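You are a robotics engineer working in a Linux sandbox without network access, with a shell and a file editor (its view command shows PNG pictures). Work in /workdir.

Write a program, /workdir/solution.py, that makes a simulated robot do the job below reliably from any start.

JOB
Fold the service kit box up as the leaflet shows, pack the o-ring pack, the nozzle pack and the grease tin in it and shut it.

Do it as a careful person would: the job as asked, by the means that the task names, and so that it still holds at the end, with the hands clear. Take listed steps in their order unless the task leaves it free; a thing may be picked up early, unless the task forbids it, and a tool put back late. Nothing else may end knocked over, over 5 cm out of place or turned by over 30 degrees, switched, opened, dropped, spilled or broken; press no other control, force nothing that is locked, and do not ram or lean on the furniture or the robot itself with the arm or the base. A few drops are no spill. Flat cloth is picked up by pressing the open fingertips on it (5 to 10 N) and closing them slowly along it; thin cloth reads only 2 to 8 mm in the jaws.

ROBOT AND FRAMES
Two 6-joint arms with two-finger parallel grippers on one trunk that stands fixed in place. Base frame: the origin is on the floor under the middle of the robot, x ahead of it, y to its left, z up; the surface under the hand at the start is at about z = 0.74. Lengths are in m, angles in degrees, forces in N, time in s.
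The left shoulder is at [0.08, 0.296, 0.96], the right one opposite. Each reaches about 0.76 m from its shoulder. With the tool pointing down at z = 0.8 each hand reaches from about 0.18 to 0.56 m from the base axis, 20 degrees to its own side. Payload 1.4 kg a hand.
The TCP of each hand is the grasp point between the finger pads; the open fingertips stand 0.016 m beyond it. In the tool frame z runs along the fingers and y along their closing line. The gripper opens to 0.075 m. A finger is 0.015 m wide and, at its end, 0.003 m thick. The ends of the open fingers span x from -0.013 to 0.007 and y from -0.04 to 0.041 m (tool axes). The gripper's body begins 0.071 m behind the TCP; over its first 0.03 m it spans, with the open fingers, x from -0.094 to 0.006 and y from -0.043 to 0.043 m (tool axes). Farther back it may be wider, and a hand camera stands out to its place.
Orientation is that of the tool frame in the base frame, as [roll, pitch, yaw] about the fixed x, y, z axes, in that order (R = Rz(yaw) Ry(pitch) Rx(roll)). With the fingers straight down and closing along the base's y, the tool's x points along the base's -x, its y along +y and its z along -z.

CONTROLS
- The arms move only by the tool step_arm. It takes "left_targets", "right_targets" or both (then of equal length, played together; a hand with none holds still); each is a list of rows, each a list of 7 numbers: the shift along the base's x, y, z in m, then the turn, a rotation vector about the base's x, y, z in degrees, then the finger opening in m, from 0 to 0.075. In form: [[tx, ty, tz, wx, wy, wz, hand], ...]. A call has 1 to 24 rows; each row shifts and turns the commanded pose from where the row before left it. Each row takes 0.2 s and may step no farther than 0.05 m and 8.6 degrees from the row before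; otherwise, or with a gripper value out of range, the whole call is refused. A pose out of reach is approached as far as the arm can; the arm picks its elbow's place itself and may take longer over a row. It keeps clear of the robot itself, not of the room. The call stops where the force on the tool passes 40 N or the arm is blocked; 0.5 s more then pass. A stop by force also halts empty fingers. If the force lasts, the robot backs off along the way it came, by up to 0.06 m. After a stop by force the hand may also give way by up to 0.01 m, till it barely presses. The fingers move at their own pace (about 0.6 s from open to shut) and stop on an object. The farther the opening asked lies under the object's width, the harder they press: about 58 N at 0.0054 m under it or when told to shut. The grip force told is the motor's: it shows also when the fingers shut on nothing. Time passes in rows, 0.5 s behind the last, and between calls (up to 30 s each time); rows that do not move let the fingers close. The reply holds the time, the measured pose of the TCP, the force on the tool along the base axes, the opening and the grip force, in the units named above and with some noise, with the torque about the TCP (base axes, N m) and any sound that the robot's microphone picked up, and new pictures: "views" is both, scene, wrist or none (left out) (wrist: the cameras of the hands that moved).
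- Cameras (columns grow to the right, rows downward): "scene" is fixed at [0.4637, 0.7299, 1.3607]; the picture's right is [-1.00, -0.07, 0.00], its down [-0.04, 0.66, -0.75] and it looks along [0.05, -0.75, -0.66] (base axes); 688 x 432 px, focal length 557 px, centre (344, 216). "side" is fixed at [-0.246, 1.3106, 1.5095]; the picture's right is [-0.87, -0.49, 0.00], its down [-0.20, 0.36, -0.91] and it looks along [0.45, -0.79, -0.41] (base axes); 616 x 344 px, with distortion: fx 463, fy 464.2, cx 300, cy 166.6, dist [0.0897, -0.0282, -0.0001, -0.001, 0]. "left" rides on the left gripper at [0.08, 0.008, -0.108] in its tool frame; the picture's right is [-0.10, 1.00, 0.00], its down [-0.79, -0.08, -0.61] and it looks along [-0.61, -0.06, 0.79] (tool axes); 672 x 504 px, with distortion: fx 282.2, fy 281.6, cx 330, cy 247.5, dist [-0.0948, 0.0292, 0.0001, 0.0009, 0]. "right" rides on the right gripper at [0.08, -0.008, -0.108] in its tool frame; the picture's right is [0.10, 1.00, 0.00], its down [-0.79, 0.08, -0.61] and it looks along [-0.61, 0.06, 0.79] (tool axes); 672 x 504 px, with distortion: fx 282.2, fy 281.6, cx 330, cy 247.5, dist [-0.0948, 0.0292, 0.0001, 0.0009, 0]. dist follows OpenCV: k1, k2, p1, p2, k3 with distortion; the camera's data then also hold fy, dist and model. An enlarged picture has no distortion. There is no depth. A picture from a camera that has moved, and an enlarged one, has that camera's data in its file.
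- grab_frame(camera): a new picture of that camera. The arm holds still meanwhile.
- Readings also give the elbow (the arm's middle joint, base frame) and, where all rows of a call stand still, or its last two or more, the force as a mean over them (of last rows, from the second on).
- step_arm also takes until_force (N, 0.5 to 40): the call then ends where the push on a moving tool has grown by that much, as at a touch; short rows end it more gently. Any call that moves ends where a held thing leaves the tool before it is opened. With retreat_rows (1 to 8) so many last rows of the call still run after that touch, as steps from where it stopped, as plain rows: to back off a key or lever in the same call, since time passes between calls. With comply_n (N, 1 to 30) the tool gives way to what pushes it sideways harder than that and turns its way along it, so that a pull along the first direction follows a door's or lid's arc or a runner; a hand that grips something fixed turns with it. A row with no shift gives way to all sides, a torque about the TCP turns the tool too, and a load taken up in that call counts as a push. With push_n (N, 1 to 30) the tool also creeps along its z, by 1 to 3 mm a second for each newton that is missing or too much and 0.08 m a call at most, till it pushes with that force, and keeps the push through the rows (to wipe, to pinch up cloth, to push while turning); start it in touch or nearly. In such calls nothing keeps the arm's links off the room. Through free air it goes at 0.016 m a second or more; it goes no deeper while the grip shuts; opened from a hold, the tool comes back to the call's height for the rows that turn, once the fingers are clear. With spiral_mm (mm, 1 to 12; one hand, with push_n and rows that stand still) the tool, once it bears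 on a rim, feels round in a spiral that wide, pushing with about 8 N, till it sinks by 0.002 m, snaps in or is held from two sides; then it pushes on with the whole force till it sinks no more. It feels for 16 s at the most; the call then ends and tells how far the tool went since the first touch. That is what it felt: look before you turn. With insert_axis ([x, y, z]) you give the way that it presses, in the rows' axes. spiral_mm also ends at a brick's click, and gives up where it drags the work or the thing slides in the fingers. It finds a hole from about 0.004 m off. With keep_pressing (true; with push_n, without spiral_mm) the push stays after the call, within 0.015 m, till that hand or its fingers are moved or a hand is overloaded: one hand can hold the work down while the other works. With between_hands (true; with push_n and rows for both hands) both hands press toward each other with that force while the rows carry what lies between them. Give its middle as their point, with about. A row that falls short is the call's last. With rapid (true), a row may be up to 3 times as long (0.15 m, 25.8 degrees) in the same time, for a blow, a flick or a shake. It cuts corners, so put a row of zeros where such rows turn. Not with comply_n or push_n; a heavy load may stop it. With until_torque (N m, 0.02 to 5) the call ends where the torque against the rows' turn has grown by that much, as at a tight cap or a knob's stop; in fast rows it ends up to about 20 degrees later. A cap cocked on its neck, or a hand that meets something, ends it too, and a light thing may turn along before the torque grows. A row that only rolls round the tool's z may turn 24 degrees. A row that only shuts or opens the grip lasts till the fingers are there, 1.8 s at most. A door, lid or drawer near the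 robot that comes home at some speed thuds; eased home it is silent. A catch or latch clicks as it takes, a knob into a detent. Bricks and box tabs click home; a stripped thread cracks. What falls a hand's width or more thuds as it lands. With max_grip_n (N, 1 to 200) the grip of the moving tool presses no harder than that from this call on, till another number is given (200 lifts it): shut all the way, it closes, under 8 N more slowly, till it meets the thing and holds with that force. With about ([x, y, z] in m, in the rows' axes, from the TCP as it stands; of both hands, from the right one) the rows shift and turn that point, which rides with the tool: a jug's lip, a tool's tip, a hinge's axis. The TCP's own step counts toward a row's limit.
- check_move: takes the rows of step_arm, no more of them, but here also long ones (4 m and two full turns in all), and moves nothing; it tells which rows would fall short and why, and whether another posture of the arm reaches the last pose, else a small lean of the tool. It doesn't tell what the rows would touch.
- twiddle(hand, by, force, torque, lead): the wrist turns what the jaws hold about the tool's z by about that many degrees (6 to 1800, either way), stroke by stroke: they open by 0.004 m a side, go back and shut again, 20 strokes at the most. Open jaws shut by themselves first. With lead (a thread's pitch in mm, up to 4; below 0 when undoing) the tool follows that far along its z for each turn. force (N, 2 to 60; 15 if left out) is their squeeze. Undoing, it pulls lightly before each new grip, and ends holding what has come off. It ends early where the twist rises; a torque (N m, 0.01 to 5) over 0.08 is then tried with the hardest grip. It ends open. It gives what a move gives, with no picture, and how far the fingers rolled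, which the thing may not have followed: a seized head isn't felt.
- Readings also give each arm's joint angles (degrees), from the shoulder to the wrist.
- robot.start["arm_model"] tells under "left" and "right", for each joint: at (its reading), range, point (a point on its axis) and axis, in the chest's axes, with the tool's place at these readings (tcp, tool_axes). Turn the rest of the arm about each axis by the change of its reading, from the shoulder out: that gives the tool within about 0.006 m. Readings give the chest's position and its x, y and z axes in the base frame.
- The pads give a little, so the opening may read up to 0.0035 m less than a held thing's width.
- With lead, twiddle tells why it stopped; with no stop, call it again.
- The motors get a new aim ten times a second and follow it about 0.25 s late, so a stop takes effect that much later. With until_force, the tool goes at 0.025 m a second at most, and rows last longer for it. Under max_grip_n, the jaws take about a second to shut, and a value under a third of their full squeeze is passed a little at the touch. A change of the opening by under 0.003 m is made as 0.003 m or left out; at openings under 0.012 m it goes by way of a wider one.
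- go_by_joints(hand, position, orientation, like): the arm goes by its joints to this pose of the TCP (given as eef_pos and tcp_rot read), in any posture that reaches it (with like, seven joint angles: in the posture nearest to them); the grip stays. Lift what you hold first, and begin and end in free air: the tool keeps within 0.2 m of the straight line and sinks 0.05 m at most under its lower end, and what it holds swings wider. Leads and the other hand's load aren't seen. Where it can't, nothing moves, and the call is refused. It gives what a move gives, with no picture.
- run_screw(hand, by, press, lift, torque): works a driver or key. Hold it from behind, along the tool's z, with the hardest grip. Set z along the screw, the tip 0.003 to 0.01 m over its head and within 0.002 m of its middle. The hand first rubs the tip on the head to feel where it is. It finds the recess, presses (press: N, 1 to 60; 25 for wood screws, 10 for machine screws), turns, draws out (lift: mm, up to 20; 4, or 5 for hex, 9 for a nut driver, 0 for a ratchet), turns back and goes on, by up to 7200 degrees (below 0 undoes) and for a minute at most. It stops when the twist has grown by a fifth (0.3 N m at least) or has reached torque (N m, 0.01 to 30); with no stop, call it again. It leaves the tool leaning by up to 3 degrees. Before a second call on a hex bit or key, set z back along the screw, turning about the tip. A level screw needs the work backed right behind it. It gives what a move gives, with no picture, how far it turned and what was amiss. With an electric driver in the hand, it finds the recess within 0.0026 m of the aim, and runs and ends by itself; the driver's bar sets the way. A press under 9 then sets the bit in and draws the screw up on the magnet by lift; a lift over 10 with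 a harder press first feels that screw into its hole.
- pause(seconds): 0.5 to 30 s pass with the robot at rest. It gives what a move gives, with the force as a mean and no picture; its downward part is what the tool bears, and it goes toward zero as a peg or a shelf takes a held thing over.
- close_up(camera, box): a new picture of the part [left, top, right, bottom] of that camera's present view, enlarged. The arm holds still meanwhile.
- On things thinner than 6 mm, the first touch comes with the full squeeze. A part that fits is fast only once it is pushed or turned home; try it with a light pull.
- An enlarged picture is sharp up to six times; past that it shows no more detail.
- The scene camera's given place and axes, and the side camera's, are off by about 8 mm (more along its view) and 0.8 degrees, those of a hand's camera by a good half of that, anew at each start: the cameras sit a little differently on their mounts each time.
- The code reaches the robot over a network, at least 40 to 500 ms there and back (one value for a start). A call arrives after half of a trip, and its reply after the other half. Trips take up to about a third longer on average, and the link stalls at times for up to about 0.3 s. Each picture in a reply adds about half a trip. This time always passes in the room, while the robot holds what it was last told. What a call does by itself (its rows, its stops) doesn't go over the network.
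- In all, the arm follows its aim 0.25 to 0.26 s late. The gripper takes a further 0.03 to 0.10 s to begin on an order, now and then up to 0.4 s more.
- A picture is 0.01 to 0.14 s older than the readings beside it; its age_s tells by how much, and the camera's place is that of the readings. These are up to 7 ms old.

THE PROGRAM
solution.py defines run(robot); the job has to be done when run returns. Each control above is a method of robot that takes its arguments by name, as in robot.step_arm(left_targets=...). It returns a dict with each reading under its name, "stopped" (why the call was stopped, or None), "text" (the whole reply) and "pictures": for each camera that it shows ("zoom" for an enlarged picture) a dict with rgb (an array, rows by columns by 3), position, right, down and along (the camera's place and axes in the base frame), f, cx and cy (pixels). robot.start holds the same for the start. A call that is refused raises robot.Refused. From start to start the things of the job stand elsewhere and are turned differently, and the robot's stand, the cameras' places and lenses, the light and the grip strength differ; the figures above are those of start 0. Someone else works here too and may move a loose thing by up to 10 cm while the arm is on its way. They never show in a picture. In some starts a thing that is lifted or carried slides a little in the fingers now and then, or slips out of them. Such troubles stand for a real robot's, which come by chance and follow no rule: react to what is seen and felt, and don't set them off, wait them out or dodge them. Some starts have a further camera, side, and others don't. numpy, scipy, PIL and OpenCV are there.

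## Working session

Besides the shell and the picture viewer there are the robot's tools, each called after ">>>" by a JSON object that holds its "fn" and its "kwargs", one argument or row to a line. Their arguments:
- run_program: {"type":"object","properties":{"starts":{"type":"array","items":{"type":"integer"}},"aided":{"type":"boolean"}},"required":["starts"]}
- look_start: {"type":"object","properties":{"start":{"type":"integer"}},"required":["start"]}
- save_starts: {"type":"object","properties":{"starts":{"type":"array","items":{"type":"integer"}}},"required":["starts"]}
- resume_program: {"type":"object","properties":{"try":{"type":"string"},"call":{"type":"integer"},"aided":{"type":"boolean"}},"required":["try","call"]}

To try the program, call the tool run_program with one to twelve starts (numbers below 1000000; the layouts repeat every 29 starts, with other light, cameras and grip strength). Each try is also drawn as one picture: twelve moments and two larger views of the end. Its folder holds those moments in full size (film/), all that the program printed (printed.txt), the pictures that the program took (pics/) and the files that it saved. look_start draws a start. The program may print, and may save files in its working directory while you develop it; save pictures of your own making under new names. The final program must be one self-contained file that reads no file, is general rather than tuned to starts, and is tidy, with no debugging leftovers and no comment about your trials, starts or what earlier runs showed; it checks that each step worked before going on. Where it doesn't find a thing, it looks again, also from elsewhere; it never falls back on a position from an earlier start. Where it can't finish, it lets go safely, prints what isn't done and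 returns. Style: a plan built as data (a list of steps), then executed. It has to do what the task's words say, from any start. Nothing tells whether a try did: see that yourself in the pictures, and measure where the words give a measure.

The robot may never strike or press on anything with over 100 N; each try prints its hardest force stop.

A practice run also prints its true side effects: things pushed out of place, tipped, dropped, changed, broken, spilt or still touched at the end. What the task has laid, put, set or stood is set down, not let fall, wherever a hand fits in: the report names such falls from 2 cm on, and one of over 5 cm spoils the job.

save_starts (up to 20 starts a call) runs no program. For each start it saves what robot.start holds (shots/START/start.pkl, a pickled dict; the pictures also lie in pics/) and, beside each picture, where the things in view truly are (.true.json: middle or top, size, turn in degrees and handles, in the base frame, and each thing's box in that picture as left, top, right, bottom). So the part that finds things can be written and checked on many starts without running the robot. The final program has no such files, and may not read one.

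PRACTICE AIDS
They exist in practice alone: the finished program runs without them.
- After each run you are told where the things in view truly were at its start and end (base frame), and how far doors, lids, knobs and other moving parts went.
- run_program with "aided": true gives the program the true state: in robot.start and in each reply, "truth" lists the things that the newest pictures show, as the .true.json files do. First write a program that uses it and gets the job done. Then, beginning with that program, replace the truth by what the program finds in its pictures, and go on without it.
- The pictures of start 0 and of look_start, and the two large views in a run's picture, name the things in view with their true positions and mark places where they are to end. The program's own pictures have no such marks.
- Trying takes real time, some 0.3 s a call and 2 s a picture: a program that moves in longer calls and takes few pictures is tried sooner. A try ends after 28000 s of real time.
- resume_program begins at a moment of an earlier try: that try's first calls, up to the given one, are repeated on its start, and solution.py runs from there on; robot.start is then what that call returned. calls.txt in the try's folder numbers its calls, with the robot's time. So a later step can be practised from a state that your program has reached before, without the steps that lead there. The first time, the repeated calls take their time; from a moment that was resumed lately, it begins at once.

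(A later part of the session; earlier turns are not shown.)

```bash
cd /workdir; cat src/motion.py src/body.py
```

```text
# ---------------------------------------------------------------- moving the arms

DOWN = np.diag([-1., 1., -1.])
TIP = np.array([0, 0, .016])
OPEN = 0.075


def read_pose(reply, hand):
    R = Rotation.from_euler("xyz", reply[hand + "_tcp_rot"], degrees=True).as_matrix()
    return pose(R, reply[hand + "_eef_pos"])


class Unreachable(Exception):
    pass


class Arm:
    """One arm: its readings, their calibration, and the lead that its soft joints need."""

    FRICTION = np.radians([.43, .45, 1., 1.05, 1.1, .95])
    FRICTION_PER_LOAD = np.radians([0, .16, 0, 0, 0, 0])
    SAG = np.radians([0, -.25, -.15, 0, 0, 0])
    STIFFNESS = np.array([80., 80, 80, 10, 10, 10])
    BACKLASH = np.radians([.13, .1, .04, .06, .07, .08])

    def __init__(self, start, hand):
        self.hand = hand
        self.chain = Chain(start, hand)
        self.q = self.chain.q0
        self.side = np.zeros(6)
        self.push = np.zeros(3)
        self.aim = read_pose(start, hand)
        self.grip = start[hand + "_opening"]
        self.read(start)
        self.told_mount = inv(self.aim) @ View(start["pictures"][hand]).told
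        self.mount = self.told_mount
        self.offsets = np.zeros(6)
        self.base = np.eye(4)
        self.flange = np.eye(4)

    def read(self, reply):
        self.q = self.chain.ik(read_pose(reply, self.hand), self.q)[0]
        self.opening = reply[self.hand + "_opening"]
        self.force = np.array(reply[self.hand + "_contact_force"])

    def true_pose(self, q, side=0):
        return self.base @ self.chain.fk(q + self.offsets - side * self.BACKLASH) @ self.flange

    @property
    def T(self):
        return self.true_pose(self.q, self.side)

    @property
    def camera(self):
        return self.T @ self.mount

    def joints_for(self, T, q, margin=4):
        q, error = self.chain.ik(inv(self.base) @ T @ inv(self.flange), q + self.offsets)
        q = q - self.offsets
        room = np.degrees(np.minimum(q - self.chain.limits[:, 0], self.chain.limits[:, 1] - q))
        if error > 3e-4 or room.min() < margin:
            raise Unreachable(f"{self.hand} hand at {T[:3, 3].round(3)}, joints {np.degrees(q).round()}")
        return q

    def shoulder_load(self, q):
        T, P, A = self.chain.frames(q)
        masses = zip((1, .9, .6, .6), ((P[1] + P[2]) / 2, (P[2] + P[3]) / 2, (P[4] + P[5]) / 2, apply(T, [-.044, 0, -.1])))
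        return abs(sum(np.cross(p - P[1], [0, 0, -9.8 * m]) @ A[1] for m, p in masses))

    def lead(self, q, side):
        return side * (self.FRICTION + self.FRICTION_PER_LOAD * self.shoulder_load(q)) + self.SAG

    def aims_along(self, ways):
        """The commanded poses that make the tool follow these waypoints, and the last sides."""
        q, side, aims = self.q, self.side.copy(), []
        turned = q - side * self.BACKLASH
        for way in ways:
            q = self.joints_for(way.T, q)
            step = q - turned
            moving = np.abs(step) > np.radians(.06)
            side = np.where(step * side > 0, side, np.where(moving, np.sign(step), side))
            turned = np.where(step * side > 0, q, turned)
            extra = self.chain.jacobian(q)[1][:3].T @ way.push / self.STIFFNESS
            side = np.where(~moving & (np.abs(extra) > np.radians(.15)), np.sign(extra), side)
            aims.append(self.chain.fk(q + side * self.BACKLASH + self.lead(q, side) + extra))
        return aims, side

    def steps_along(self, ways, speed):
        steps = [Way(self.T, self.grip, self.push)]
        for way in ways:
            steps += steps[-1].steps_to(way, speed)
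        return steps[1:]

    def rows_along(self, steps):
        """The rows of step_arm for these steps, and the state that they leave the arm in.

        The fingers answer sooner than the arm, so they get their orders a row later.
        """
        aims, side = self.aims_along(steps)
        rows, last = [], self.aim
        openings = [self.grip] + [float(np.clip(way.opening, 0, OPEN)) for way in steps]
        for aim, opening in zip(aims + aims[-1:], openings):
            d = difference(last, aim)
            n = int(max(np.linalg.norm(d[:3]) / .048, np.degrees(np.linalg.norm(d[3:])) / 8.4)) + 1
            rows += [[*map(float, d[:3] / n), *map(float, np.degrees(d[3:] / n)), opening]] * n
            last = aim
        return rows, (last, side, rows[-1][6], steps[-1].push)


class Way:
    """A waypoint: true pose of the tool, finger opening, and the push that it is to give."""

    def __init__(self, T, opening=None, push=(0, 0, 0)):
        self.T, self.opening, self.push = T, opening, np.array(push, float)

    def moved(self, shift, push=(0, 0, 0)):
        return Way(pose(self.T[:3, :3], self.T[:3, 3] + shift), self.opening, push)

    def steps_to(self, other, speed):
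        """Waypoints a row apart up to the other, the fingertips going straight."""
        tip = pose(None, TIP)
        d = difference(self.T @ tip, other.T @ tip)
        turn = np.linalg.norm(d[3:])
        opening = self.opening if other.opening is None else other.opening
        n = int(max(max(np.linalg.norm(d[:3]), .1 * turn) / (speed * .2), turn / .11,
                    np.linalg.norm(other.push - self.push) / 4)) + 1
        return [Way(shifted(self.T @ tip, d * t) @ inv(tip), self.opening + t * (opening - self.opening),
                    self.push + t * (other.push - self.push)) for t in np.arange(1, n + 1) / n]


class Rig:
    """Both arms and the calls to the robot."""

    def __init__(self, robot):
        self.robot = robot
        self.reply = robot.start
        self.arms = {hand: Arm(robot.start, hand) for hand in HANDS}
        self.fixed = {name: View(p) for name, p in robot.start["pictures"].items() if name not in HANDS}

    def take(self, reply):
        self.reply = reply
        for arm in self.arms.values():
            arm.read(reply)
        return reply

    def move(self, paths, speed=.1, **options):
        """Take hands through lists of waypoints, together. Tells whether they got through.

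        Card that slides out from between open fingers ends a call too; the move then goes on.
        """
        paths = {hand: self.arms[hand].steps_along(ways, speed) for hand, ways in paths.items()}
        while True:
            plans = {hand: self.arms[hand].rows_along(ways) for hand, ways in paths.items()}
            count = max(len(rows) for rows, _ in plans.values())
            count += count > 4
            rows = {hand + "_targets": rows + [[0] * 6 + rows[-1][6:]] * (count - len(rows)) for hand, (rows, _) in plans.items()}
            for k in range(0, count, 24):
                reply = self.take(self.robot.step_arm(**{name: part[k:k + 24] for name, part in rows.items()}, **options))
                if reply["stopped"]:
                    break
            else:
                for hand, (_, end) in plans.items():
                    arm = self.arms[hand]
                    arm.aim, arm.side, arm.grip, arm.push = end
                return True
            for hand in paths:
                arm = self.arms[hand]
                arm.aim, arm.side, arm.push = read_pose(reply, hand), np.zeros(6), np.zeros(3)
            if "left the tool" not in reply["stopped"] or all(self.arms[hand].grip == 0 for hand in paths):
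                return False
            row = k + int(re.search(r"row (\d+)", reply["text"]).group(1))
            paths = {hand: ways[min(row, len(ways)) - 1:] for hand, ways in paths.items()}

    def go(self, hand, *ways, speed=.1, **options):
        return self.move({hand: ways}, speed, **options)

    def reach(self, hand, *ways, speed=.1, within=.0012):
        """Go through free air and correct what the joints' friction leaves at the end."""
        self.go(hand, *ways, speed=speed)
        for _ in range(4):
            if np.linalg.norm(apply(self.arms[hand].T, TIP) - apply(ways[-1].T, TIP)) < within:
                break
            self.go(hand, ways[-1])

    def grip(self, hand, opening, **options):
        self.arms[hand].grip = opening
        return self.take(self.robot.step_arm(**{hand + "_targets": [[0] * 6 + [float(opening)]] * 2}, **options))


# ---------------------------------------------------------------- the shape of the arms

def block(x, y, z):
    return np.array(np.meshgrid(x, y, z)).reshape(3, -1).T / 1000


def ball(centre, radius):
    d = np.array([v for v in block(*[(-1, 0, 1)] * 3) if v.any()])
    return centre + radius * d / np.linalg.norm(d, axis=1, keepdims=True)


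FINGER_SECTIONS = [(16, -4.3, 2.2), (0, -15, 4.5), (-15, -29, 8), (-31, -48, 15), (-50, -80, 22)]


def hand_parts(opening):
    """Convex pieces of a hand in its tool frame, each as its corners."""
    parts = [block((-94, 7), (-50, 50), (-71, -101)), block((-75, -13), (-31, 31), (-101, -190)),
             block((-14, 90), (-16, 16), (-112, -128)), block((76, 108), (-24, 24), (-108, -138))]
    for s in (1, -1):
        y = s * opening * 500
        sections = [block((x, 7), (y, y + s * thick), z) for z, x, thick in FINGER_SECTIONS]
        parts += [np.vstack(pair) for pair in zip(sections, sections[1:])]
        parts.append(block((-94, 8), (y - s * 3, y + s * 23), (-50, -71)))
    return parts


def arm_parts(arm):
    """Convex pieces of a whole arm in the base frame."""
    _, P, A = arm.chain.frames(arm.q + arm.offsets)
    P = apply(arm.base, P)
    links = [(P[1], .05, P[2], .055), (P[2], .055, P[3], .045), (P[3], .048, P[4], .042), (P[4], .042, P[5], .036)]
    return [apply(arm.T, part) for part in hand_parts(arm.opening)] + [
        np.vstack([ball(a, r), ball(b, t)]) for a, r, b, t in links]


def silhouette(view, parts, margin):
    """Mask of the pixels that convex pieces cover."""
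    mask = np.zeros(view.rgb.shape[:2], np.uint8)
    for part in parts:
        a, b = np.triu_indices(len(part), 1)
        if apply(inv(view.T), part)[:, 2].min() < .05:
            part = np.vstack([part[a] + t * (part[b] - part[a]) for t in np.linspace(0, 1, 9)])
        p = apply(inv(view.T), part)
        ahead = (p[:, 2] > .01) & (np.hypot(p[:, 0], p[:, 1]) < 2.5 * p[:, 2])
        if ahead.sum() > 2:
            cv2.fillConvexPoly(mask, cv2.convexHull(view.project(part[ahead]).round().astype(np.int32)), 1)
    return cv2.dilate(mask, np.ones((2 * margin + 1,) * 2, np.uint8))
```

```bash
cd /workdir; cat src/work.py; cat exp/dev.py; cat exp/e18.py exp/e19.py exp/e20.py
```

```text
# ---------------------------------------------------------------- folding

PARK = {hand: pose(DOWN, [.27, .33 * s, .95]) for hand, s in SIGN.items()}
ENDS = {"front": -1, "back": 1}
UP = np.array([0, 0, 1.])


def leaning(roll=0, pitch=0, yaw=0):
    """Tool axes: fingers down, then pointing to the left by roll and ahead by pitch."""
    return rx(roll) @ ry(-pitch) @ rz(yaw) @ DOWN


class Folder:
    """The moves that fold the card. Places are in mm on the flat blank or in the box frame."""

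    def __init__(self, rig, box):
        self.rig, self.arms, self.box = rig, rig.arms, box

    def way(self, R, point, opening, finger=0, push=(0, 0, 0), frame=None):
        """Waypoint with one fingertip (finger = 1 or -1 along the tool's y) or their middle at a point."""
        frame = self.box.T if frame is None else frame
        tip = TIP + [0, finger * opening / 2, 0]
        return Way(frame @ pose(R, np.divide(point, 1000) - R @ tip), opening, self.box.T[:3, :3] @ push)

    def tip(self, hand, finger=0):
        arm = self.arms[hand]
        return apply(inv(self.box.T) @ arm.T, TIP + [0, finger * arm.opening / 2, 0]) * 1000

    def wait(self, seconds):
        self.rig.take(self.rig.robot.pause(seconds=seconds))

    def rise(self, hand, height):
        """Waypoints that take a hand straight up till its fingertips are that high above the table."""
        arm = self.arms[hand]
        here = Way(arm.T, arm.grip)
        return [here, here.moved(UP * max(TABLE + height - apply(arm.T, TIP)[2], 0))]

    def approach(self, hand, way, height=.075, within=.0012):
        """Go over the box to a waypoint, and down to it."""
        above = way.moved(UP * max(TABLE + height - apply(way.T, TIP)[2], 0))
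        self.rig.go(hand, *self.rise(hand, height), above, speed=.2)
        self.rig.reach(hand, way, speed=.08, within=within)

    def park(self, hand):
        self.rig.go(hand, *self.rise(hand, .09), Way(PARK[hand], OPEN), speed=.2)

    def hold(self, hand, x, y, lean=30, force=18, opening=.07):
        """Pin the card to the table with both fingertips, one behind the other."""
        R = leaning(-SIGN[hand] * lean, 0, -SIGN[hand] * 90)
        touch = 3 + 6.5 * sind(lean)
        self.approach(hand, self.way(R, (x, y, touch + 9), opening), within=.002)
        self.rig.go(hand, self.way(R, (x, y, touch - 2), opening), self.way(R, (x, y, touch), opening, push=-force * UP), speed=.02)

    def let_go(self, hand):
        self.rig.go(hand, *self.rise(hand, .02), speed=.04)

    # The sides. A flap that lies flat gives a finger no way under it. So it is pinned, and the
    # rest of the blank is tilted about its crease, after which it stands up a little.

    def tilt_by_edge(self, hand):
        """Lift the edge of this hand's side with a fingertip, while the other side is pinned."""
        s, opening, span = SIGN[hand], .06, 218.3

        def on_edge(angle, push, out=0, up=0):
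            R = leaning(s * (.45 * angle - 6), .25 * angle)
            point = (0, s * (span * cosd(angle) - 86.5 + out), span * sind(angle) + up)
            return self.way(R, point, opening, s, (0, -s * push * cosd(angle), -push * sind(angle) - 2 * (angle + up == 0)))

        self.approach(hand, on_edge(0, 0, 5, 8))
        self.rig.go(hand, on_edge(0, 0, 5, .1), on_edge(0, 0, 5), on_edge(0, 1), on_edge(0, 6), speed=.02)
        self.rig.go(hand, *[on_edge(a, 6) for a in range(5, 51, 5)], speed=.07)
        self.say('top',hand,s)
        self.wait(8)
        self.rig.go(hand, *[on_edge(a, 4) for a in range(45, 14, -5)], on_edge(10, 0), on_edge(10, 0, 15, 1), speed=.07)

    def on_side(self, hand, angles, radius, pitch, opening=0., press=0, still="floor"):
        """Waypoint in line with this hand's side wall, the card being bent to these angles."""
        s = SIGN[hand]
        frame = self.box.bent(angles, still).frames()[hand + " side"]
        return self.way(leaning(-s * 90, pitch), (0, s * (86.5 + radius), 1.5), opening, 0, -press * UP, frame)

    def swing_side(self, hand, start, end, radius, pitch, press=0):
        angles = np.linspace(start, end, int(abs(end - start) / 9) + 2)[1:]
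        return self.rig.go(hand, *[self.on_side(hand, {hand + " side": a}, radius, pitch, 0., press) for a in angles], speed=.08)

    def take_side(self, hand):
        """Slide a finger under a side that stands up a little, grip it and raise it."""
        s, side, opening = SIGN[hand], hand + " side", .014
        angle = self.box.angles[side]
        slope = max(38, angle)
        R = leaning(s * (slope - 90))
        edge = np.array([0, s * (86.5 + 45.3 * cosd(angle)), 45.3 * sind(angle)])
        depth = min((edge[2] + 1.5 - 4) / sind(slope) + 2, 20)
        under = edge + R[:, 2] * depth
        under[2] = max(under[2] - 2, 4)
        self.approach(hand, self.way(R, (0, edge[1] + s * 8, under[2]), opening, s))
        self.rig.go(hand, self.way(R, under, opening, s), speed=.02)
        radius = 45.3 - depth
        self.rig.go(hand, self.on_side(hand, {side: slope}, radius, 0, opening), speed=.03)
        self.rig.grip(hand, 0.)
        self.swing_side(hand, slope, 105, radius, 0, 2)
        self.swing_side(hand, 105, 50, radius, 0)
        self.box.angles[side] = 50
        return radius

    def tilt_by_side(self, hand, radius):
        """Tilt the blank by the side that this hand grips, while the other side is pinned."""
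        far = OTHER[hand] + " side"
        up = [self.on_side(hand, {far: a, hand + " side": 50 - .4 * a}, radius, 0, still=far) for a in range(0, 57, 7)]
        self.rig.go(hand, *up[1:], speed=.08)
        self.say('top',hand)
        self.wait(8)
        self.rig.go(hand, *up[:1:-1], speed=.08)
        self.let_go(OTHER[hand])
        self.rig.go(hand, up[0], speed=.08)

    def set_side(self, hand):
        """Bend a raised side well over, so that it springs back to upright."""
        side, radius, pitch = hand + " side", 22, 33
        angle = self.box.angles[side]
        self.rig.grip(hand, .016)
        self.rig.reach(hand, self.on_side(hand, {}, radius, pitch, .016))
        self.rig.grip(hand, 0.)
        self.swing_side(hand, angle, 141, radius, pitch, 3)
        self.wait(20)
        self.swing_side(hand, 141, 83, radius, pitch)
        self.box.angles[side] = 83
        self.rig.grip(hand, .02)
        self.rig.go(hand, self.on_side(hand, {}, 60, pitch, .02))

    # The ears. A fresh crease is stiffer than the side's folded one, so it is first bent in the
    # grip; then the ear is swept round and pinched toward the side.

    def crease_ear(self, hand, end):
        s, e, ear = SIGN[hand], ENDS[end], f"{hand} {end} ear"

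        def on_ear(angle, side, opening=0., height=26):
            frame = self.box.bent({ear: angle, hand + " side": side}).frames()[ear]
            return self.way(leaning(-s * 90, 13 * e), (e * 98, s * (86.5 + height), 1.5), opening, frame=frame)

        angle, side = self.box.angles[ear], self.box.angles[hand + " side"]
        self.approach(hand, on_ear(angle, side, .024), within=.002)
        self.rig.grip(hand, 0.)
        self.rig.go(hand, *[on_ear(a, 88) for a in np.linspace(angle, 68, 8)[1:]], on_ear(55, 88), on_ear(42, 86), speed=.08)
        self.rig.grip(hand, .02)
        self.box.angles[ear] = 32

    def set_ear(self, hand, end, over):
        s, e, ear = SIGN[hand], ENDS[end], f"{hand} {end} ear"
        hinge = np.array([e * 65.7, s * 86.5])
        finger = np.array([(x, -s * y, z - 16) for z, flare, thick in FINGER_SECTIONS for x in (flare, 6.5) for y in (0, thick)])
        finger = np.vstack([np.linspace(a, b, 8) for a, b in zip(finger, finger[4:])])

        def behind(angle, push=0, clear=0):
            def by(angles, values):
                return np.interp(angle, angles, values)

            R = leaning(0, 12 if e > 0 else by((50, 100), (-13, 0)))
            along, ahead = np.array([e * cosd(angle), -s * sind(angle)]), np.array([-e * sind(angle), -s * cosd(angle)])
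            corners = finger @ R.T
            front = (corners[corners[:, 2] < 16, :2] @ ahead).max()
            point = hinge + along * by((90, 130), (40, 33 + 3 * e)) - ahead * (1.5 + front + clear)
            gap = by((70, 105), (104, 88.5)) - s * point[1]
            return self.way(R, (*point, 27), gap / 1000, -s, (*ahead * push * by((40, 70, 100, 130), (0, 1, 1, 0)), 0))

        angle = self.box.angles[ear]
        self.approach(hand, behind(angle, clear=12), within=.002)
        self.rig.go(hand, *[behind(a, 1) for a in np.linspace(angle, over, 13)], speed=.04)
        self.wait(15)
        self.say("pinched", hand, -s)
        self.rig.go(hand, *[behind(a) for a in np.linspace(over, 78, 9)[1:]], speed=.05)
        self.box.angles[ear] = 92

    # The front. The left hand works here with its fingers one behind the other.

    def on_front_edge(self, angle, push, out=0, up=0):
        R = leaning(0, 6 - .4 * angle * (up >= 0), -90)
        point = (-69.1 - 94.7 * cosd(angle) - out, 4, 94.7 * sind(angle) + up)
        return self.way(R, point, .06, -1, (push * cosd(angle), 0, -push * sind(angle) - 2 * (angle + up == 0)))

    def crease_front(self):
        """Lift the end of the flat front with a fingertip, after which it stands up a little."""
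        on_edge = self.on_front_edge
        self.approach("left", on_edge(0, 0, 5, 8))
        self.rig.go("left", on_edge(0, 0, 5, .1), on_edge(0, 0, 5), on_edge(0, 1), on_edge(0, 9), speed=.02)
        self.say("in", "left", -1)
        self.rig.go("left", *[on_edge(a, 9) for a in (8, 16, 24)], speed=.04)
        self.say("24", "left", -1)
        self.rig.go("left", *[on_edge(a, 8) for a in (32, 40, 48)], speed=.04)
        self.say("48", "left", -1)
        self.wait(8)
        self.rig.go("left", *[on_edge(a, 4) for a in (40, 32, 24)], on_edge(20, 0), on_edge(20, 0, 12, 1), speed=.05)

    def raise_front(self):
        """Push the front upright with the face of the near finger."""
        def on_end(angle, push, out=0):
            R = leaning(0, 7 * cosd(angle), -90)
            point = (-69.1 - 94.7 * cosd(angle) - 1.5 * sind(angle) - 1.8 * cosd(angle) - out, 4, max(94.7 * sind(angle) - 14, 6))
            return self.way(R, point, OPEN, -1, (push, 0, 0))

        angle = self.box.angles["front wall"]
        self.approach("left", on_end(angle, 0, 8))
        self.rig.go("left", on_end(angle, 0), on_end(angle + 5, 2.5), *[on_end(a, 2.5) for a in np.linspace(angle + 10, 90, 8)], speed=.05)

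import pickle
np.set_printoptions(precision=1,suppress=True,linewidth=200)
TRUTH={'front wall':'front wall','wall top':'wall top','inner wall':'inner wall','back wall':'back wall','lid':'lid'}
def truth_angles(reply):
    out={}
    for t in reply.get('truth',[]):
        if 'now' in t and t['name'].startswith('service kit box '):
            n=t['name'][16:].replace('lid wing','wing')
            out[n if n in HINGES else 'tuck' if ('flap' in n or 'tuck' in n) else n]=t['now']
    return out
def truth_box(truth):
    T={t['name']:t for t in truth}; A=[];B=[]
    ref={'':(0,0),' left front ear':(-94.3,109),' right front ear':(-94.3,-109),' left side':(0,109.2),' right side':(0,-109.2),' inner wall':(-143.1,0),' front wall':(-91.9,0),' wall top':(-117.7,0),' back wall':(91.9,0),' left back ear':(91.1,109),' right back ear':(91.1,-109),' lid':(178.3,0),' left lid wing':(181.1,98.8),' right lid wing':(181.1,-98.8)}
    for k,p in ref.items():
        if 'service kit box'+k in T: A.append(complex(*p)/1000); B.append(complex(*T['service kit box'+k]['centre'][:2]))
    A,B=np.array(A),np.array(B); r=((B-B.mean())*np.conj(A-A.mean())).sum(); r/=abs(r); c=B.mean()-r*A.mean()
    return pose(rz(np.degrees(np.angle(r))),[c.real,c.imag,.74])
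def overlay(view,box,name=None):
    im=np.ascontiguousarray(view.rgb[...,::-1]); k,P,u,n=visible_edges(view,box); ok=agreement(view,box)[1]
    im[view.hidden>0]=im[view.hidden>0]//2+np.uint8([60,0,0])
    for p,o in zip(u,ok): cv2.circle(im,(int(p[0]*16),int(p[1]*16)),16,(0,200,0) if o else (0,0,255),-1,cv2.LINE_AA,4)
    if name: cv2.imwrite(name,im)
    return im

import os
def tool(z,y):
    z=unit(z); x=unit(np.cross(y,z)); return np.c_[x,np.cross(z,x),z]
def at_tip(R,p,local=TIP): return pose(R,np.asarray(p)-R@local)
class Count:
    def __init__(s,robot,n=0): s.robot=robot; s.n=n; s.start=robot.start; s.Refused=robot.Refused
    def __getattr__(s,k):
        f=getattr(s.robot,k)
        def g(**kw):
            s.n+=1; r=f(**kw)
            extra=[l[:90] for l in r['text'].split('\n') if not l.startswith(('time','left_','right_','chest','left joints','right joints')) and 'times; it has' not in l and l.strip() and l!='taken' and not l.startswith('stops so far')]
            if extra: print('  call',s.n,extra)
            return r
        return g
def save(name,rig,*more):
    import sys,types
    m=types.ModuleType(__name__); m.__dict__.update(globals()); sys.modules[__name__]=m
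    r=rig.robot; rig.robot=None; rep=rig.reply; rig.reply=None
    pickle.dump((r.n,rig,more),open(f'ck_{name}.pkl','wb')); rig.robot=r; rig.reply=rep; print('checkpoint',name,'call',r.n)
class U(pickle.Unpickler):
    def find_class(s,m,n): return globals()[n] if n in globals() and not m.startswith(('numpy','scipy','builtins')) else super().find_class(m,n)
def load(path,robot):
    n,rig,more=U(open('/workdir/runs/'+path,'rb')).load(); rig.robot=Count(robot,n); rig.reply=robot.start
    for a in rig.arms.values(): a.push=getattr(a,'push',np.zeros(3))
    return (rig,)+more
def dev_calibrate(robot):
    rig=Rig(Count(robot)); box=Box(truth_box(robot.start['truth'])); rig.move({h:[Way(PARK[h])] for h in HANDS},.15)
    looks={h:[] for h in HANDS}; tips={h:[] for h in HANDS}
    for h,s in zip(HANDS,(1,-1)):
        a=rig.arms[h]
        for p,yaw,tx,ty in (((0,110,70),0,-35,-5),((0,60,90),0,25,-5),((40,30,130),0,0,0),((-25,0,45),0,0,0),((0,60,70),-80,0,-10),((-90,30,60),0,0,-30),((-60,90,80),30,-10,0)):
            T=at_tip(box.T[:3,:3]@rx(s*tx)@ry(ty)@rz(s*yaw)@DOWN,box.at(p[0],s*p[1],p[2]))
            try: rig.go(h,Way(T),speed=.15)
            except Unreachable as e: print(e); continue
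            v=View(rig.robot.grab_frame(camera=h)['pictures'][h])
            fit_card([v],box,np.zeros(6),{},[[.015]*3+[.07]*3],[.03,.02,.012,.006,.003,.0015,.001])
            ok=agreement(v,box)[1]
            if ok.mean()>.6: looks[h].append((a.q,a.side,inv(box.T)@v.T))
            if p[2]==45:
                z=View(rig.robot.close_up(camera=h,box=[210,150,450,330])['pictures']['zoom']); f=fingertips_in(z,a.mount,a.opening)
                if f is not None: tips[h].append((z,a.opening,f))
        rig.go(h,Way(PARK[h]),speed=.15)
    box,m=calibrate(rig.arms,looks,tips,box); print('calib',[len(t) for t in tips.values()],m*1000,difference(box.T,truth_box(robot.start['truth']))*1000)
    return rig,box
def zoom(rig,cam,p,half,view=None):
    v=view or rig.fixed[cam]; u=v.project(p); w=half*v.f[0]/np.linalg.norm(p-v.T[:3,3]); h=w*v.size[1]/v.size[0]
    u=np.clip(u,[w,h],v.size-[w,h])
    return rig.robot.close_up(camera=cam,box=[int(u[0]-w),int(u[1]-h),int(u[0]+w),int(u[1]+h)])
def status(rig,box,tag,r=None):
    out=tag
    for h in HANDS:
        a=rig.arms[h]; p=apply(inv(box.T),apply(a.T,TIP))*1000
        if p[2]<150: out+=f' {h[0]}{p} o{a.opening*1000:.1f} F{box.T[:3,:3].T@a.force}'
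    if r is not None and 'truth' in r:
        ang={k:v for k,v in truth_angles(r).items() if abs(v)>.9}; b=[t for t in r['truth'] if t['name']=='service kit box']
        out+=f' {ang}'+(f" box{apply(inv(box.T),b[0]['centre'])*1000} yaw{b[0]['yaw']} tilt{b[0].get('tilt')}" if b else '')
    print(out)
def handzoom(rig,h,p,half=.04):
    v=View(rig.robot.start['pictures'][h]) if False else None
    a=rig.arms[h]; v=View(dict(rgb=np.zeros((504,672,3),np.uint8),f=282.2,cx=330,cy=247.5,position=[0,0,0],right=[1,0,0],down=[0,1,0],along=[0,0,1]),a.camera)
    return zoom(rig,h,p,half,v)
def load_of(arm):
    qa=arm.chain.ik(arm.aim,arm.q)[0]; J=arm.chain.jacobian(arm.q)[1]
    tau=(qa-arm.q-arm.lead(arm.q,arm.side))*arm.STIFFNESS; w=1/(arm.FRICTION*arm.STIFFNESS)
    return np.linalg.lstsq(J[:3].T*w[:,None],tau*w,rcond=None)[0]
def st(rig,box,tag,h,F=TIP,cam=None):
    a=rig.arms[h]; r=rig.robot.grab_frame(camera=cam) if cam else None
    Tb=inv(box.T)@a.T; out=f'{tag} {apply(Tb,F)*1000} z{Tb[:3,2]*100} F{box.T[:3,:3].T@load_of(a)} o{a.opening*1000:.1f}'
    if r:
        out+=' '+' '.join(f'{k}={v}' for k,v in truth_angles(r).items() if abs(v)>.9)
        b=[t for t in r['truth'] if t['name']=='service kit box']
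        if b: out+=f" box{apply(inv(box.T),b[0]['centre'])*1000} {b[0]['yaw']} t{b[0].get('tilt')}"
    print(out); return r
def tbox(rig,box,cam='scene',off=None):
    r=rig.robot.grab_frame(camera=cam); t={x['name']:x for x in r['truth']}
    b=t['service kit box']; ax=[t[k]['axis'] for k in t if k.endswith(('front wall',)) and 'axis' in t[k]]
    yaw=np.degrees(np.arctan2(-ax[0][0],ax[0][1])) if ax else b['yaw']+90
    T=pose(rz(yaw),[b['centre'][0]-.0049,b['centre'][1],.74])
    return Box(T,box.angles|truth_angles(r))

def torque_of(arm):
    qa=arm.chain.ik(arm.aim,arm.q)[0]; J=arm.chain.jacobian(arm.q)[1]
    tau=(qa-arm.q-arm.lead(arm.q,arm.side))*arm.STIFFNESS
    return np.linalg.solve(J.T,tau)
def angs(rig,cam='scene'): return {k:v for k,v in truth_angles(rig.robot.grab_frame(camera=cam)).items() if abs(v)>.9}

def W(R,p,op,finger=0,push=(0,0,0),depth=0):
    return Way(pose(R,np.asarray(p)-R@[0,finger*op/2,.016-depth]),op,push)
def pad(arm,finger): return np.array([0,finger*arm.opening/2,.016])
def rep(rig,box,tag,h,finger=0,cam='scene'):
    return st(rig,box,tag,h,pad(rig.arms[h],finger),cam)

def tlook(self,tag=None):
    b=tbox(self.rig,self.box); self.box=b
    if tag: print(tag,f'box{b.T[:2,3]*1000} {np.degrees(logrot(b.T[:3,:3])[2]):.1f}',short(b.angles))
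def short(a): return ' '.join(''.join(w[0] for w in k.split()).upper().replace('LW','Lw').replace('RW','Rw')+f'={v:.0f}' for k,v in a.items() if abs(v)>2.5)
def say(self,tag,h=None,finger=0,cam='scene'):
    if globals().get('DRY'): return rep(None,None,tag)
    r=self.rig.robot.grab_frame(camera=cam); out=tag; box=self.box
    if h:
        a=self.rig.arms[h]; out+=f' {apply(inv(box.T)@a.T,pad(a,finger))*1000} F{box.T[:3,:3].T@load_of(a)} o{a.opening*1000:.1f}'
    b=[t for t in r['truth'] if t['name']=='service kit box']
    print(out,short(truth_angles(r)),f"box{apply(inv(box.T),b[0]['centre'])*1000-[4.9,0,1.5]} {b[0]['yaw']+90:.0f} t{b[0].get('tilt')}" if b else '')
Folder.look=tlook; Folder.say=say
def run(robot):
    rig,box=load('010_start2/ck_cal.pkl',robot); f=Folder(rig,box)
    f.hold('right',0,-112,20); f.say('hold','right')
    f.tilt_by_edge('left'); f.let_go('right'); f.park('right'); f.say('tilted'); f.box.angles['right side']=15; f.look('look')
    f.park('left')
    r=f.take_side('right'); f.say(f'taken {r:.1f}','right')
    f.hold('left',0,112,20); f.say('hold','left')
    f.tilt_by_side('right',r); f.say('tilted','right'); f.park('left')
    f.set_side('right'); f.park('right'); f.say('set'); f.box.angles['left side']=20; f.look('look')
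    r=f.take_side('left'); f.say(f'taken {r:.1f}','left'); f.set_side('left'); f.park('left'); f.say('set'); f.look('look')
    save('sides',rig,f.box)
    f.hold('right',0,-55); f.say('hold','right')
    for end in ('front','back'):
        f.set_ear('left',end,155); f.say(end)
    f.park('left'); f.let_go('right'); f.park('right'); f.look('look')
    save('ears',rig,f.box)
def run(robot):
    rig,box=load('026_start2/ck_sides.pkl',robot); f=Folder(rig,box)
    for h in HANDS:
      for end,x in (('front',60),('back',-15)):
            f.hold(OTHER[h],x,-55*SIGN[h]); f.crease_ear(h,end); f.say('creased')
            f.set_ear(h,end,155); f.say(end)
            rig.go(h,*f.rise(h,.1)); f.let_go(OTHER[h]); f.park(h); f.look('look')
    f.park('left'); save('ears',rig,f.box)
def run(robot):
    rig,box=load('028_start2/ck_ears.pkl',robot); f=Folder(rig,box)
    f.hold('right',20,-25,30,24,.06); f.say('hold','right')
    f.crease_front(); f.say('creased'); f.box.angles['front wall']=20; f.look('look')
    f.raise_front(); f.say('raised','left',-1)
    zoom(rig,'scene',f.box.at(-60,0,40),.13)
    save('front',rig,f.box)
```

```bash
cd /workdir; cat src/track.py; cat tmp/dry.py tmp/lib.py tmp/k2.py tmp/mont.py
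```

```text
# ---------------------------------------------------------------- fitting the card to pictures

def card_edges(spacing=3.):
    """Points along the cut edges: panel, place on the flat blank, direction, outward normal."""
    outlines = [(name, PANELS[name][3]) for name in HINGES] + [("floor", SLOT), ("floor", mirrored(SLOT))]
    found = []
    for name, outline in outlines:
        creases = [other for other in HINGES if other == name or PANELS[other][0] == name]
        for a, b in zip(np.array(outline, float), np.roll(outline, -1, 0)):
            length = np.linalg.norm(b - a)
            along = (b - a) / length
            on_crease = any(abs(along @ PANELS[c][2]) > .99 and
                            abs((a - PANELS[c][1]) @ [along[1], -along[0]]) < 1.6 for c in creases)
            if length > 5 and not on_crease:
                for s in np.linspace(1.5, length - 1.5, int(length / spacing) + 1):
                    found.append((list(PANELS).index(name), *(a + s * along) / 1000, *along, -along[1], along[0]))
    found = np.array(found)
    flat = [np.c_[found[:, k:k + 2], np.zeros(len(found))] for k in (1, 3, 5)]
    return found[:, 0].astype(int), *flat


def carried_by(name):
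    return [] if name == "floor" else [name] + carried_by(PANELS[name][0])


def half_planes(outline):
    hull = cv2.convexHull(np.float32(outline) / 1000, clockwise=False)[:, 0].astype(float)
    d = np.roll(hull, -1, 0) - hull
    normals = np.c_[d[:, 1], -d[:, 0]] / np.linalg.norm(d, axis=1, keepdims=True)
    return normals, (normals * hull).sum(1)


EDGE_PANEL, EDGE_POINT, EDGE_ALONG, EDGE_OUT = card_edges()
CARRIED = np.array([[hinge in carried_by(name) for hinge in HINGES] for name in PANELS])
HULLS = [half_planes(PANELS[name][3]) for name in PANELS]


def covered(frames, eye, points, own):
    """Which points lie behind a panel other than their own."""
    hidden = np.zeros(len(points), bool)
    for k, (F, (normals, bounds)) in enumerate(zip(frames, HULLS)):
        e, p = apply(inv(F), eye), apply(inv(F), points)
        for level in (0, CARD):
            if abs(e[2] - level) > 1e-4:
                t = (level - e[2]) / np.where(np.abs(p[:, 2] - e[2]) < 1e-9, 1e-9, p[:, 2] - e[2])
                hit = e[:2] + t[:, None] * (p[:, :2] - e[:2])
                before = (t > 0) & ((1 - t) * np.linalg.norm(p - e, axis=1) > .002)
                hidden |= before & (own != k) & (hit @ normals.T < bounds + .0003).all(1)
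    return hidden


def visible_edges(view, box):
    """Edge points of the faces that the camera sees: index, place, pixel, outward normal there."""
    frames = np.array([F for F in map(box.frames().get, PANELS)])
    eye = view.T[:3, 3]
    upper = np.array([apply(inv(F), eye)[2] > CARD / 2 for F in frames])[EDGE_PANEL]
    R = frames[EDGE_PANEL, :3, :3]
    turn = lambda v: np.einsum("nij,nj->ni", R, v)
    P = turn(EDGE_POINT + np.outer(upper, [0, 0, CARD])) + frames[EDGE_PANEL, :3, 3]
    u = view.project(P)
    t = view.project(P + 1e-4 * turn(EDGE_ALONG)) - u
    n = np.c_[-t[:, 1], t[:, 0]] / (np.linalg.norm(t, axis=1, keepdims=True) + 1e-12)
    out = ((view.project(P + 1e-4 * turn(EDGE_OUT)) - u) * n).sum(1)
    n *= np.sign(out)[:, None]
    depth = (P - eye) @ view.T[:3, 2]
    slant = np.abs(out) * 1e4 * depth / view.f[0]
    k = np.flatnonzero(view.shows(u) & (depth > .03) & (slant > .12))
    k = k[~covered(frames, eye, P[k], EDGE_PANEL[k])]
    return k, P[k], u[k], n[k]


def find_edges(view, u, n, radius):
    """Where white card ends along each normal: offset in pixels and strength."""
    s = np.arange(-radius - 1, radius + 1.01, .5)
    line = u[:, None] + n[:, None] * s[None, :, None]
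    white = view.sample(view.white, line)
    fall = (white[:, :-2] - white[:, 2:]) / (white[:, :-2] + .25) * view.shows(line[:, 1:-1], 0)
    s = s[1:-1]
    j = np.clip((np.minimum(fall, .2 + .2 * fall) * np.exp(-(s / radius) ** 2)).argmax(1), 1, len(s) - 2)
    rows = np.arange(len(j))
    drop = white[:, :-2] - white[:, 2:]
    for _ in range(2):
        j = np.clip(j + np.sign(drop[rows, j + 1] - drop[rows, j - 1]).astype(int) *
                    (np.maximum(drop[rows, j + 1], drop[rows, j - 1]) > drop[rows, j]), 1, len(s) - 2)
    a, b, c = drop[rows, j - 1], drop[rows, j], drop[rows, j + 1]
    return s[j] + .25 * np.clip((a - c) / np.minimum(a - 2 * b + c, -1e-6), -2, 2), fall[rows, j]


def twisted(T, d, centre):
    R = rotvec(d[3:])
    return pose(R, centre + d[:3] - R @ centre) @ T


def fit_card(views, box, place, bends, cameras, radii):
    """Fit the card, and the cameras, to the edges in the views.

    place, bends and cameras are the spreads of the box's pose, of its creases and of each
    camera's pose; radii are the search widths of the rounds, in metres.
    """
    centre = box.T[:3, 3].copy()
    spread = np.r_[place, np.radians([bends.get(name, 0) for name in HINGES]), np.ravel(cameras)] + 1e-7
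    x = np.zeros(len(spread))
    first, starts = box, [view.T for view in views]
    for radius in radii:
        found = []
        for view in views:
            k, P, u, n = visible_edges(view, box)
            reach = float(np.clip(radius * view.f[0] / np.linalg.norm(centre - view.T[:3, 3]), 1.5, 45))
            offset, strength = find_edges(view, u, n, reach)
            local = np.einsum("nij,nj->ni", np.array([inv(F) for F in map(box.frames().get, PANELS)])[EDGE_PANEL[k]],
                              np.c_[P, np.ones(len(P))])
            good = strength > .06
            found.append((EDGE_PANEL[k][good], local[good], (u + n * offset[:, None])[good], n[good], reach))
        for _ in range(3):
            frames = box.frames()
            stack = np.array([frames[name] for name in PANELS])
            pivots = np.array([apply(frames[name], hinge_line(name)[0]) for name in HINGES])
            axes = np.array([frames[name][:3, :3] @ hinge_line(name)[1] for name in HINGES])
            H, g = np.diag(spread ** -2.), x / spread ** 2
            for i, (view, (panel, local, target, n, reach)) in enumerate(zip(views, found)):
                P = np.einsum("nij,nj->ni", stack[panel], local)[:, :3]
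                u = view.project(P)
                r = ((u - target) * n).sum(1)
                G = np.stack([((view.project(P + e) - u) * n).sum(1) / 1e-5 for e in np.eye(3) * 1e-5], 1)
                J = np.zeros((len(P), len(x)))
                J[:, :6] = np.c_[G, np.cross(P - centre, G)]
                J[:, 6:20] = np.einsum("nhi,ni->nh", np.cross(axes, P[:, None] - pivots), G) * CARRIED[panel]
                J[:, 20 + 6 * i:26 + 6 * i] = -J[:, :6]
                scale = max(.5, reach / 4)
                w = 1 / (1 + (r / scale) ** 2) ** 2 / (2.5 * scale) ** 2
                H += J.T @ (J * w[:, None])
                g += J.T @ (w * r)
            x -= np.linalg.solve(H, g)
            box = Box(twisted(first.T, x[:6], centre),
                      {name: first.angles[name] + np.degrees(x[6 + j]) for j, name in enumerate(HINGES)})
            for i, view in enumerate(views):
                view.T = twisted(starts[i], x[20 + 6 * i:26 + 6 * i], centre)
    box.spread = np.sqrt(np.diag(np.linalg.inv(H)))
    return box


def agreement(view, box):
    """Panel of each edge point in sight, and whether the picture has an edge there."""
    k, _, u, n = visible_edges(view, box)
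    offset, strength = find_edges(view, u, n, 2)
    return EDGE_PANEL[k], (strength > .06) & (np.abs(offset) < 1)


# ---------------------------------------------------------------- calibration

TIP_MARK = np.array([.0065, .0012, .012])


def tip_marks(opening):
    return np.array([TIP_MARK * [1, s, 1] + [0, s * opening / 2, 0] for s in (1, -1)])


def fingertips_in(view, mount, opening):
    """Pixels of the two fingertips in an enlarged picture of the hand's own camera."""
    red = cv2.GaussianBlur(view.rgb[..., 0].astype(np.float32), (0, 0), 1)
    rows, columns = np.indices(red.shape)
    found = []
    for mark in tip_marks(opening):
        u = view.project(mark, mount)
        mm = view.f[0] * .001 / np.linalg.norm(mark - mount[:3, 3])
        near = np.hypot(columns - u[0], rows - u[1]) < 18 * mm
        dark = np.percentile(red[near], 4)
        light = np.percentile(red[near & (red > dark + 40)], 25) if (red[near] > dark + 40).any() else dark
        count, labels, stats, _ = cv2.connectedComponentsWithStats((near & (red < (dark + light) / 2)).astype(np.uint8))
        if count < 2:
            return None
        y, x = np.nonzero(labels == 1 + stats[1:, cv2.CC_STAT_AREA].argmax())
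        end = y < y.min() + 2.5 * mm
        if np.ptp(x[end]) > 7 * mm or np.hypot(x[end].mean() - u[0], y.min() - u[1]) > 15 * mm:
            return None
        found.append([x[end].mean(), y[end].mean()])
    return np.array(found)


def calibrate(arms, looks, tips, box):
    """Fit each arm's joint offsets, base and camera mount to its views of the blank.

    looks: per hand, (joints, sides, camera pose in the box frame); tips: per hand,
    (view, opening, pixels). Gives the blank's pose and the misfit of each look.
    """
    spread = np.r_[np.radians([1.5] * 6), [.006] * 3, np.radians([.8] * 3), [.004] * 3, np.radians([.4] * 3),
                   [.001] * 3, np.radians([.2] * 3)]
    shoulder = {hand: arm.chain.points[1] for hand, arm in arms.items()}

    def misfits(x):
        T = twisted(box.T, np.array([x[0], x[1], 0, 0, 0, x[2]]), box.T[:3, 3])
        seen, pixels = [], []
        for (hand, arm), p in zip(arms.items(), x[3:].reshape(len(arms), -1) * spread):
            arm.offsets = p[:6]
            arm.base = twisted(np.eye(4), p[6:12], shoulder[hand])
            arm.mount = arm.told_mount @ shifted(np.eye(4), p[12:18])
            arm.flange = shifted(np.eye(4), p[18:])
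            for q, side, camera in looks[hand]:
                seen.append(difference(arm.true_pose(q, side), T @ camera @ inv(arm.mount)) / np.repeat([.0005, .002], 3))
            for view, opening, found in tips[hand]:
                pixels.append((view.project(tip_marks(opening), arm.mount) - found).ravel() / (view.f[0] * .001))
        return T, np.array(seen), np.ravel(pixels)

    def residuals(x):
        _, seen, pixels = misfits(x)
        return np.r_[(seen / (1 + (seen / 3) ** 2) ** .25).ravel(), pixels, x[3:], x[:3] / [.05, .05, .2]]

    x = least_squares(residuals, np.zeros(3 + len(arms) * len(spread)), x_scale="jac", max_nfev=12).x
    T, seen, _ = misfits(x)
    return Box(T), np.linalg.norm(seen[:, :3], axis=1) * .0005
"""Offline dry run: python dry.py exp/eNN.py  (kinematics and clearances only)"""
import sys
from lib import *
import _all as A
from scipy.spatial import ConvexHull
def hull(part):
    h=ConvexHull(part); e={tuple(sorted((a,b))) for s in h.simplices for a,b in ((s[0],s[1]),(s[1],s[2]),(s[0],s[2]))}
    pts=np.vstack([np.linspace(part[a],part[b],int(np.linalg.norm(part[a]-part[b])/.012)+2) for a,b in e])
    return h.equations,pts,part.mean(0),np.linalg.norm(part-part.mean(0),axis=1).max()
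def gap(a,b):
    if np.linalg.norm(a[2]-b[2])>a[3]+b[3]+.03: return .03
    return min((b[1]@a[0][:,:3].T+a[0][:,3]).max(1).min(),(a[1]@b[0][:,:3].T+b[0][:,3]).max(1).min())
NAMES=['rail','body','stalk','cam']+['f+']*4+['b+']+['f-']*4+['b-']+['upper','fore','wrist','w2']
LOG={}
def note(k,v,what):
    if k not in LOG or v<LOG[k][0]: LOG[k]=(v,what)
def check(rig):
    P={h:arm_parts(a) for h,a in rig.arms.items()}; H={h:[hull(p) for p in P[h]] for h in P}
    for i,a in enumerate(H['left']):
        for j,b in enumerate(H['right']): note('arms',gap(a,b),NAMES[i]+'/'+NAMES[j])
    for h in P:
        for n,p in zip(NAMES,P[h]):
            if n[0]!='f' or n=='fore': note('table',p[:,2].min()-TABLE,h+n)
            if n not in('upper','fore'):
                s=hull(p)[1]; s=s[(s[:,2]<.89)&(s[:,2]>.83)]
                if len(s): note('board',s[:,0].min()-.145,h+n)
        a=rig.arms[h]; room=np.degrees(np.minimum(a.q-a.chain.limits[:,0],a.chain.limits[:,1]-a.q)); note('joint '+h,room.min()/1000,room.argmin()+1)
class Robot:
    Refused=Exception
    def __init__(s,start=None): s.start=start
    def pause(s,**k): return dict(text='',stopped=None)
    def grab_frame(s,**k): return dict(text='',stopped=None,truth=[])
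def move(self,paths,speed=.1,**o):
    dense={h:self.arms[h].steps_along(w,speed) for h,w in paths.items()}
    plans={h:self.arms[h].rows_along(w) for h,w in dense.items()}
    n=max(map(len,dense.values()))
    for k in range(n):
        for h,d in dense.items():
            a=self.arms[h]; w=d[min(k,len(d)-1)]; a.side=np.zeros(6); a.q=a.joints_for(w.T,a.q); a.opening=a.grip=w.opening; a.push=w.push
        if k%3==0 or k==n-1: check(self)
    for h in paths: self.arms[h].aim=plans[h][1][0]
    A.CLOCK=getattr(A,'CLOCK',0)+n*.2+1.2
    return True
def grip(self,h,o,**k): self.arms[h].opening=self.arms[h].grip=o
def rep(rig,box,tag,*a,**k):
    print(tag,' '.join(f'{k}={v*1000:.0f}({w})' for k,(v,w) in LOG.items() if v<(.012 if k[0]=='j' else .025))); LOG.clear()
A.Rig.take=lambda s,r:r; A.Rig.move=move; A.Rig.grip=grip; A.rep=rep; A.save=lambda *a:None; A.zoom=lambda *a:None; A.handzoom=A.zoom; A.tbox=lambda rig,box,*a,**k:box; A.DRY=True
if hasattr(A,'Folder'): A.Folder.look=lambda self,*a,**k:None
if __name__=='__main__':
    exec(open('/workdir/'+sys.argv[1]).read(),A.__dict__); A.run(Robot()); rep(None,None,'end'); print('time',A.CLOCK)
import sys,os,glob,json
_src=''.join(open('/workdir/'+f).read() for f in ['src/kin.py','src/card.py','src/vision.py','src/motion.py','src/body.py','src/track.py']+[f for f in ['src/find.py','src/work.py','src/task.py'] if os.path.exists('/workdir/'+f)]+['exp/dev.py'])
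open('/workdir/tmp/_all.py','w').write(_src)
sys.path.insert(0,'/workdir/tmp')
from _all import *
from dry import *
rig,box=load('028_start2/ck_ears.pkl',Robot()); f=Folder(rig,Box(pose(None,[.36,0,.74])))
L,R=rig.arms['left'],rig.arms['right']
def put(a,w): a.q=a.joints_for(w.T,a.q); a.opening=w.opening
def show(a): print(a.hand,np.degrees(a.q),(a.chain.frames(a.q)[1][2:]*1000).round().tolist())
put(L,f.way(leaning(0,0,-90),(-72,4,80),.075,-1)); show(L)
put(R,f.way(leaning(30,0,90),(20,-25,6),.06)); show(R)
for name,w in (('A',f.way(leaning(0,-13,-90),(-133,4,70),.06,-1)),('A25',f.way(leaning(0,-13,-90),(-133,24,70),.06,-1)),('A25r',f.way(leaning(-15,-13,-90),(-133,24,70),.06,-1)),('B',f.way(leaning(0,0,-90),(-72,24,80),.075,-1)),('Br',f.way(leaning(-20,0,-90),(-72,24,80),.075,-1)),('Cr',f.way(leaning(-20,0,-90),(-28,24,50),.045,1)),('Dr',f.way(leaning(-20,0,-90),(-58,24,15),.015,1))):
  put(L,w); out=name
  for x,y,lean in ((20,-25,30),(20,-45,30),(20,-45,38),(30,-55,36),(60,-40,36)):
    put(R,f.way(leaning(lean,0,90),(x,y,6),.06)); LOG.clear(); check(rig); out+=f" {LOG['arms'][0]*1000:.0f}({LOG['arms'][1]})"
  print(out)
import sys, numpy as np
from PIL import Image, ImageDraw
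# usage: mont.py out cols scale files...
out,cols,scale=sys.argv[1],int(sys.argv[2]),float(sys.argv[3])
ims=[]
for f in sys.argv[4:]:
    rot=f.endswith('@'); f=f.rstrip('@')
    im=Image.open(f).convert('RGB')
    if rot: im=im.rotate(180)
    im=im.resize((int(im.width*scale),int(im.height*scale)),Image.LANCZOS)
    ImageDraw.Draw(im).text((3,3),f.split('/')[-1][:-4],fill=(0,255,255))
    ims.append(im)
w=max(i.width for i in ims);h=max(i.height for i in ims)
rows=(len(ims)+cols-1)//cols
W=Image.new('RGB',(w*cols,h*rows))
for k,i in enumerate(ims): W.paste(i,((k%cols)*w,(k//cols)*h))
W.save(out)
```

View /workdir/tmp/leaflet.png

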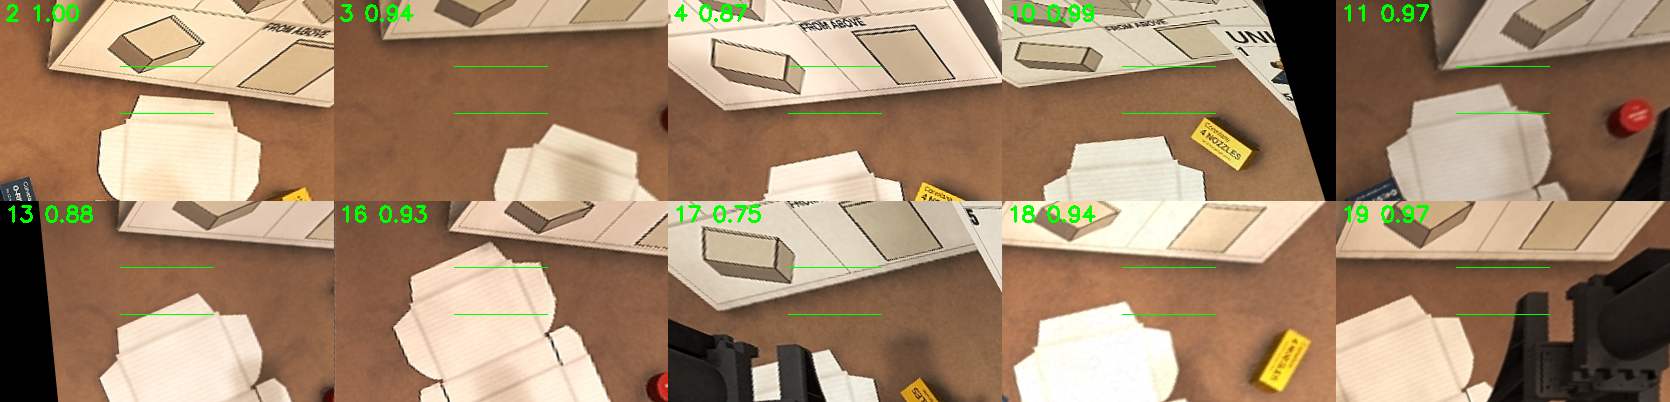

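```bash
cd /workdir; ls runs/028_start2 runs/028_start2/film runs/028_start2/pics | head -80
```

```text
runs/028_start2:
calls.txt
ck_ears.pkl
film
film.png
pics
printed.txt
solution.py

runs/028_start2/film:
00_263s.png
01_277s.png
02_313s.png
03_324s.png
04_347s.png
05_376s.png
06_387s.png
07_416s.png
08_442s.png
09_476s.png
10_503s.png
11_516s.png

runs/028_start2/pics:
142_scene.json
142_scene.png
154_scene.json
154_scene.png
161_scene.json
161_scene.png
163_scene.json
163_scene.png
167_scene.json
167_scene.png
180_scene.json
180_scene.png
190_scene.json
190_scene.png
192_scene.json
192_scene.png
196_scene.json
196_scene.png
211_scene.json
211_scene.png
218_scene.json
218_scene.png
220_scene.json
220_scene.png
224_scene.json
224_scene.png
237_scene.json
237_scene.png
242_scene.json
242_scene.png
244_scene.json
244_scene.png
248_scene.json
248_scene.png
```

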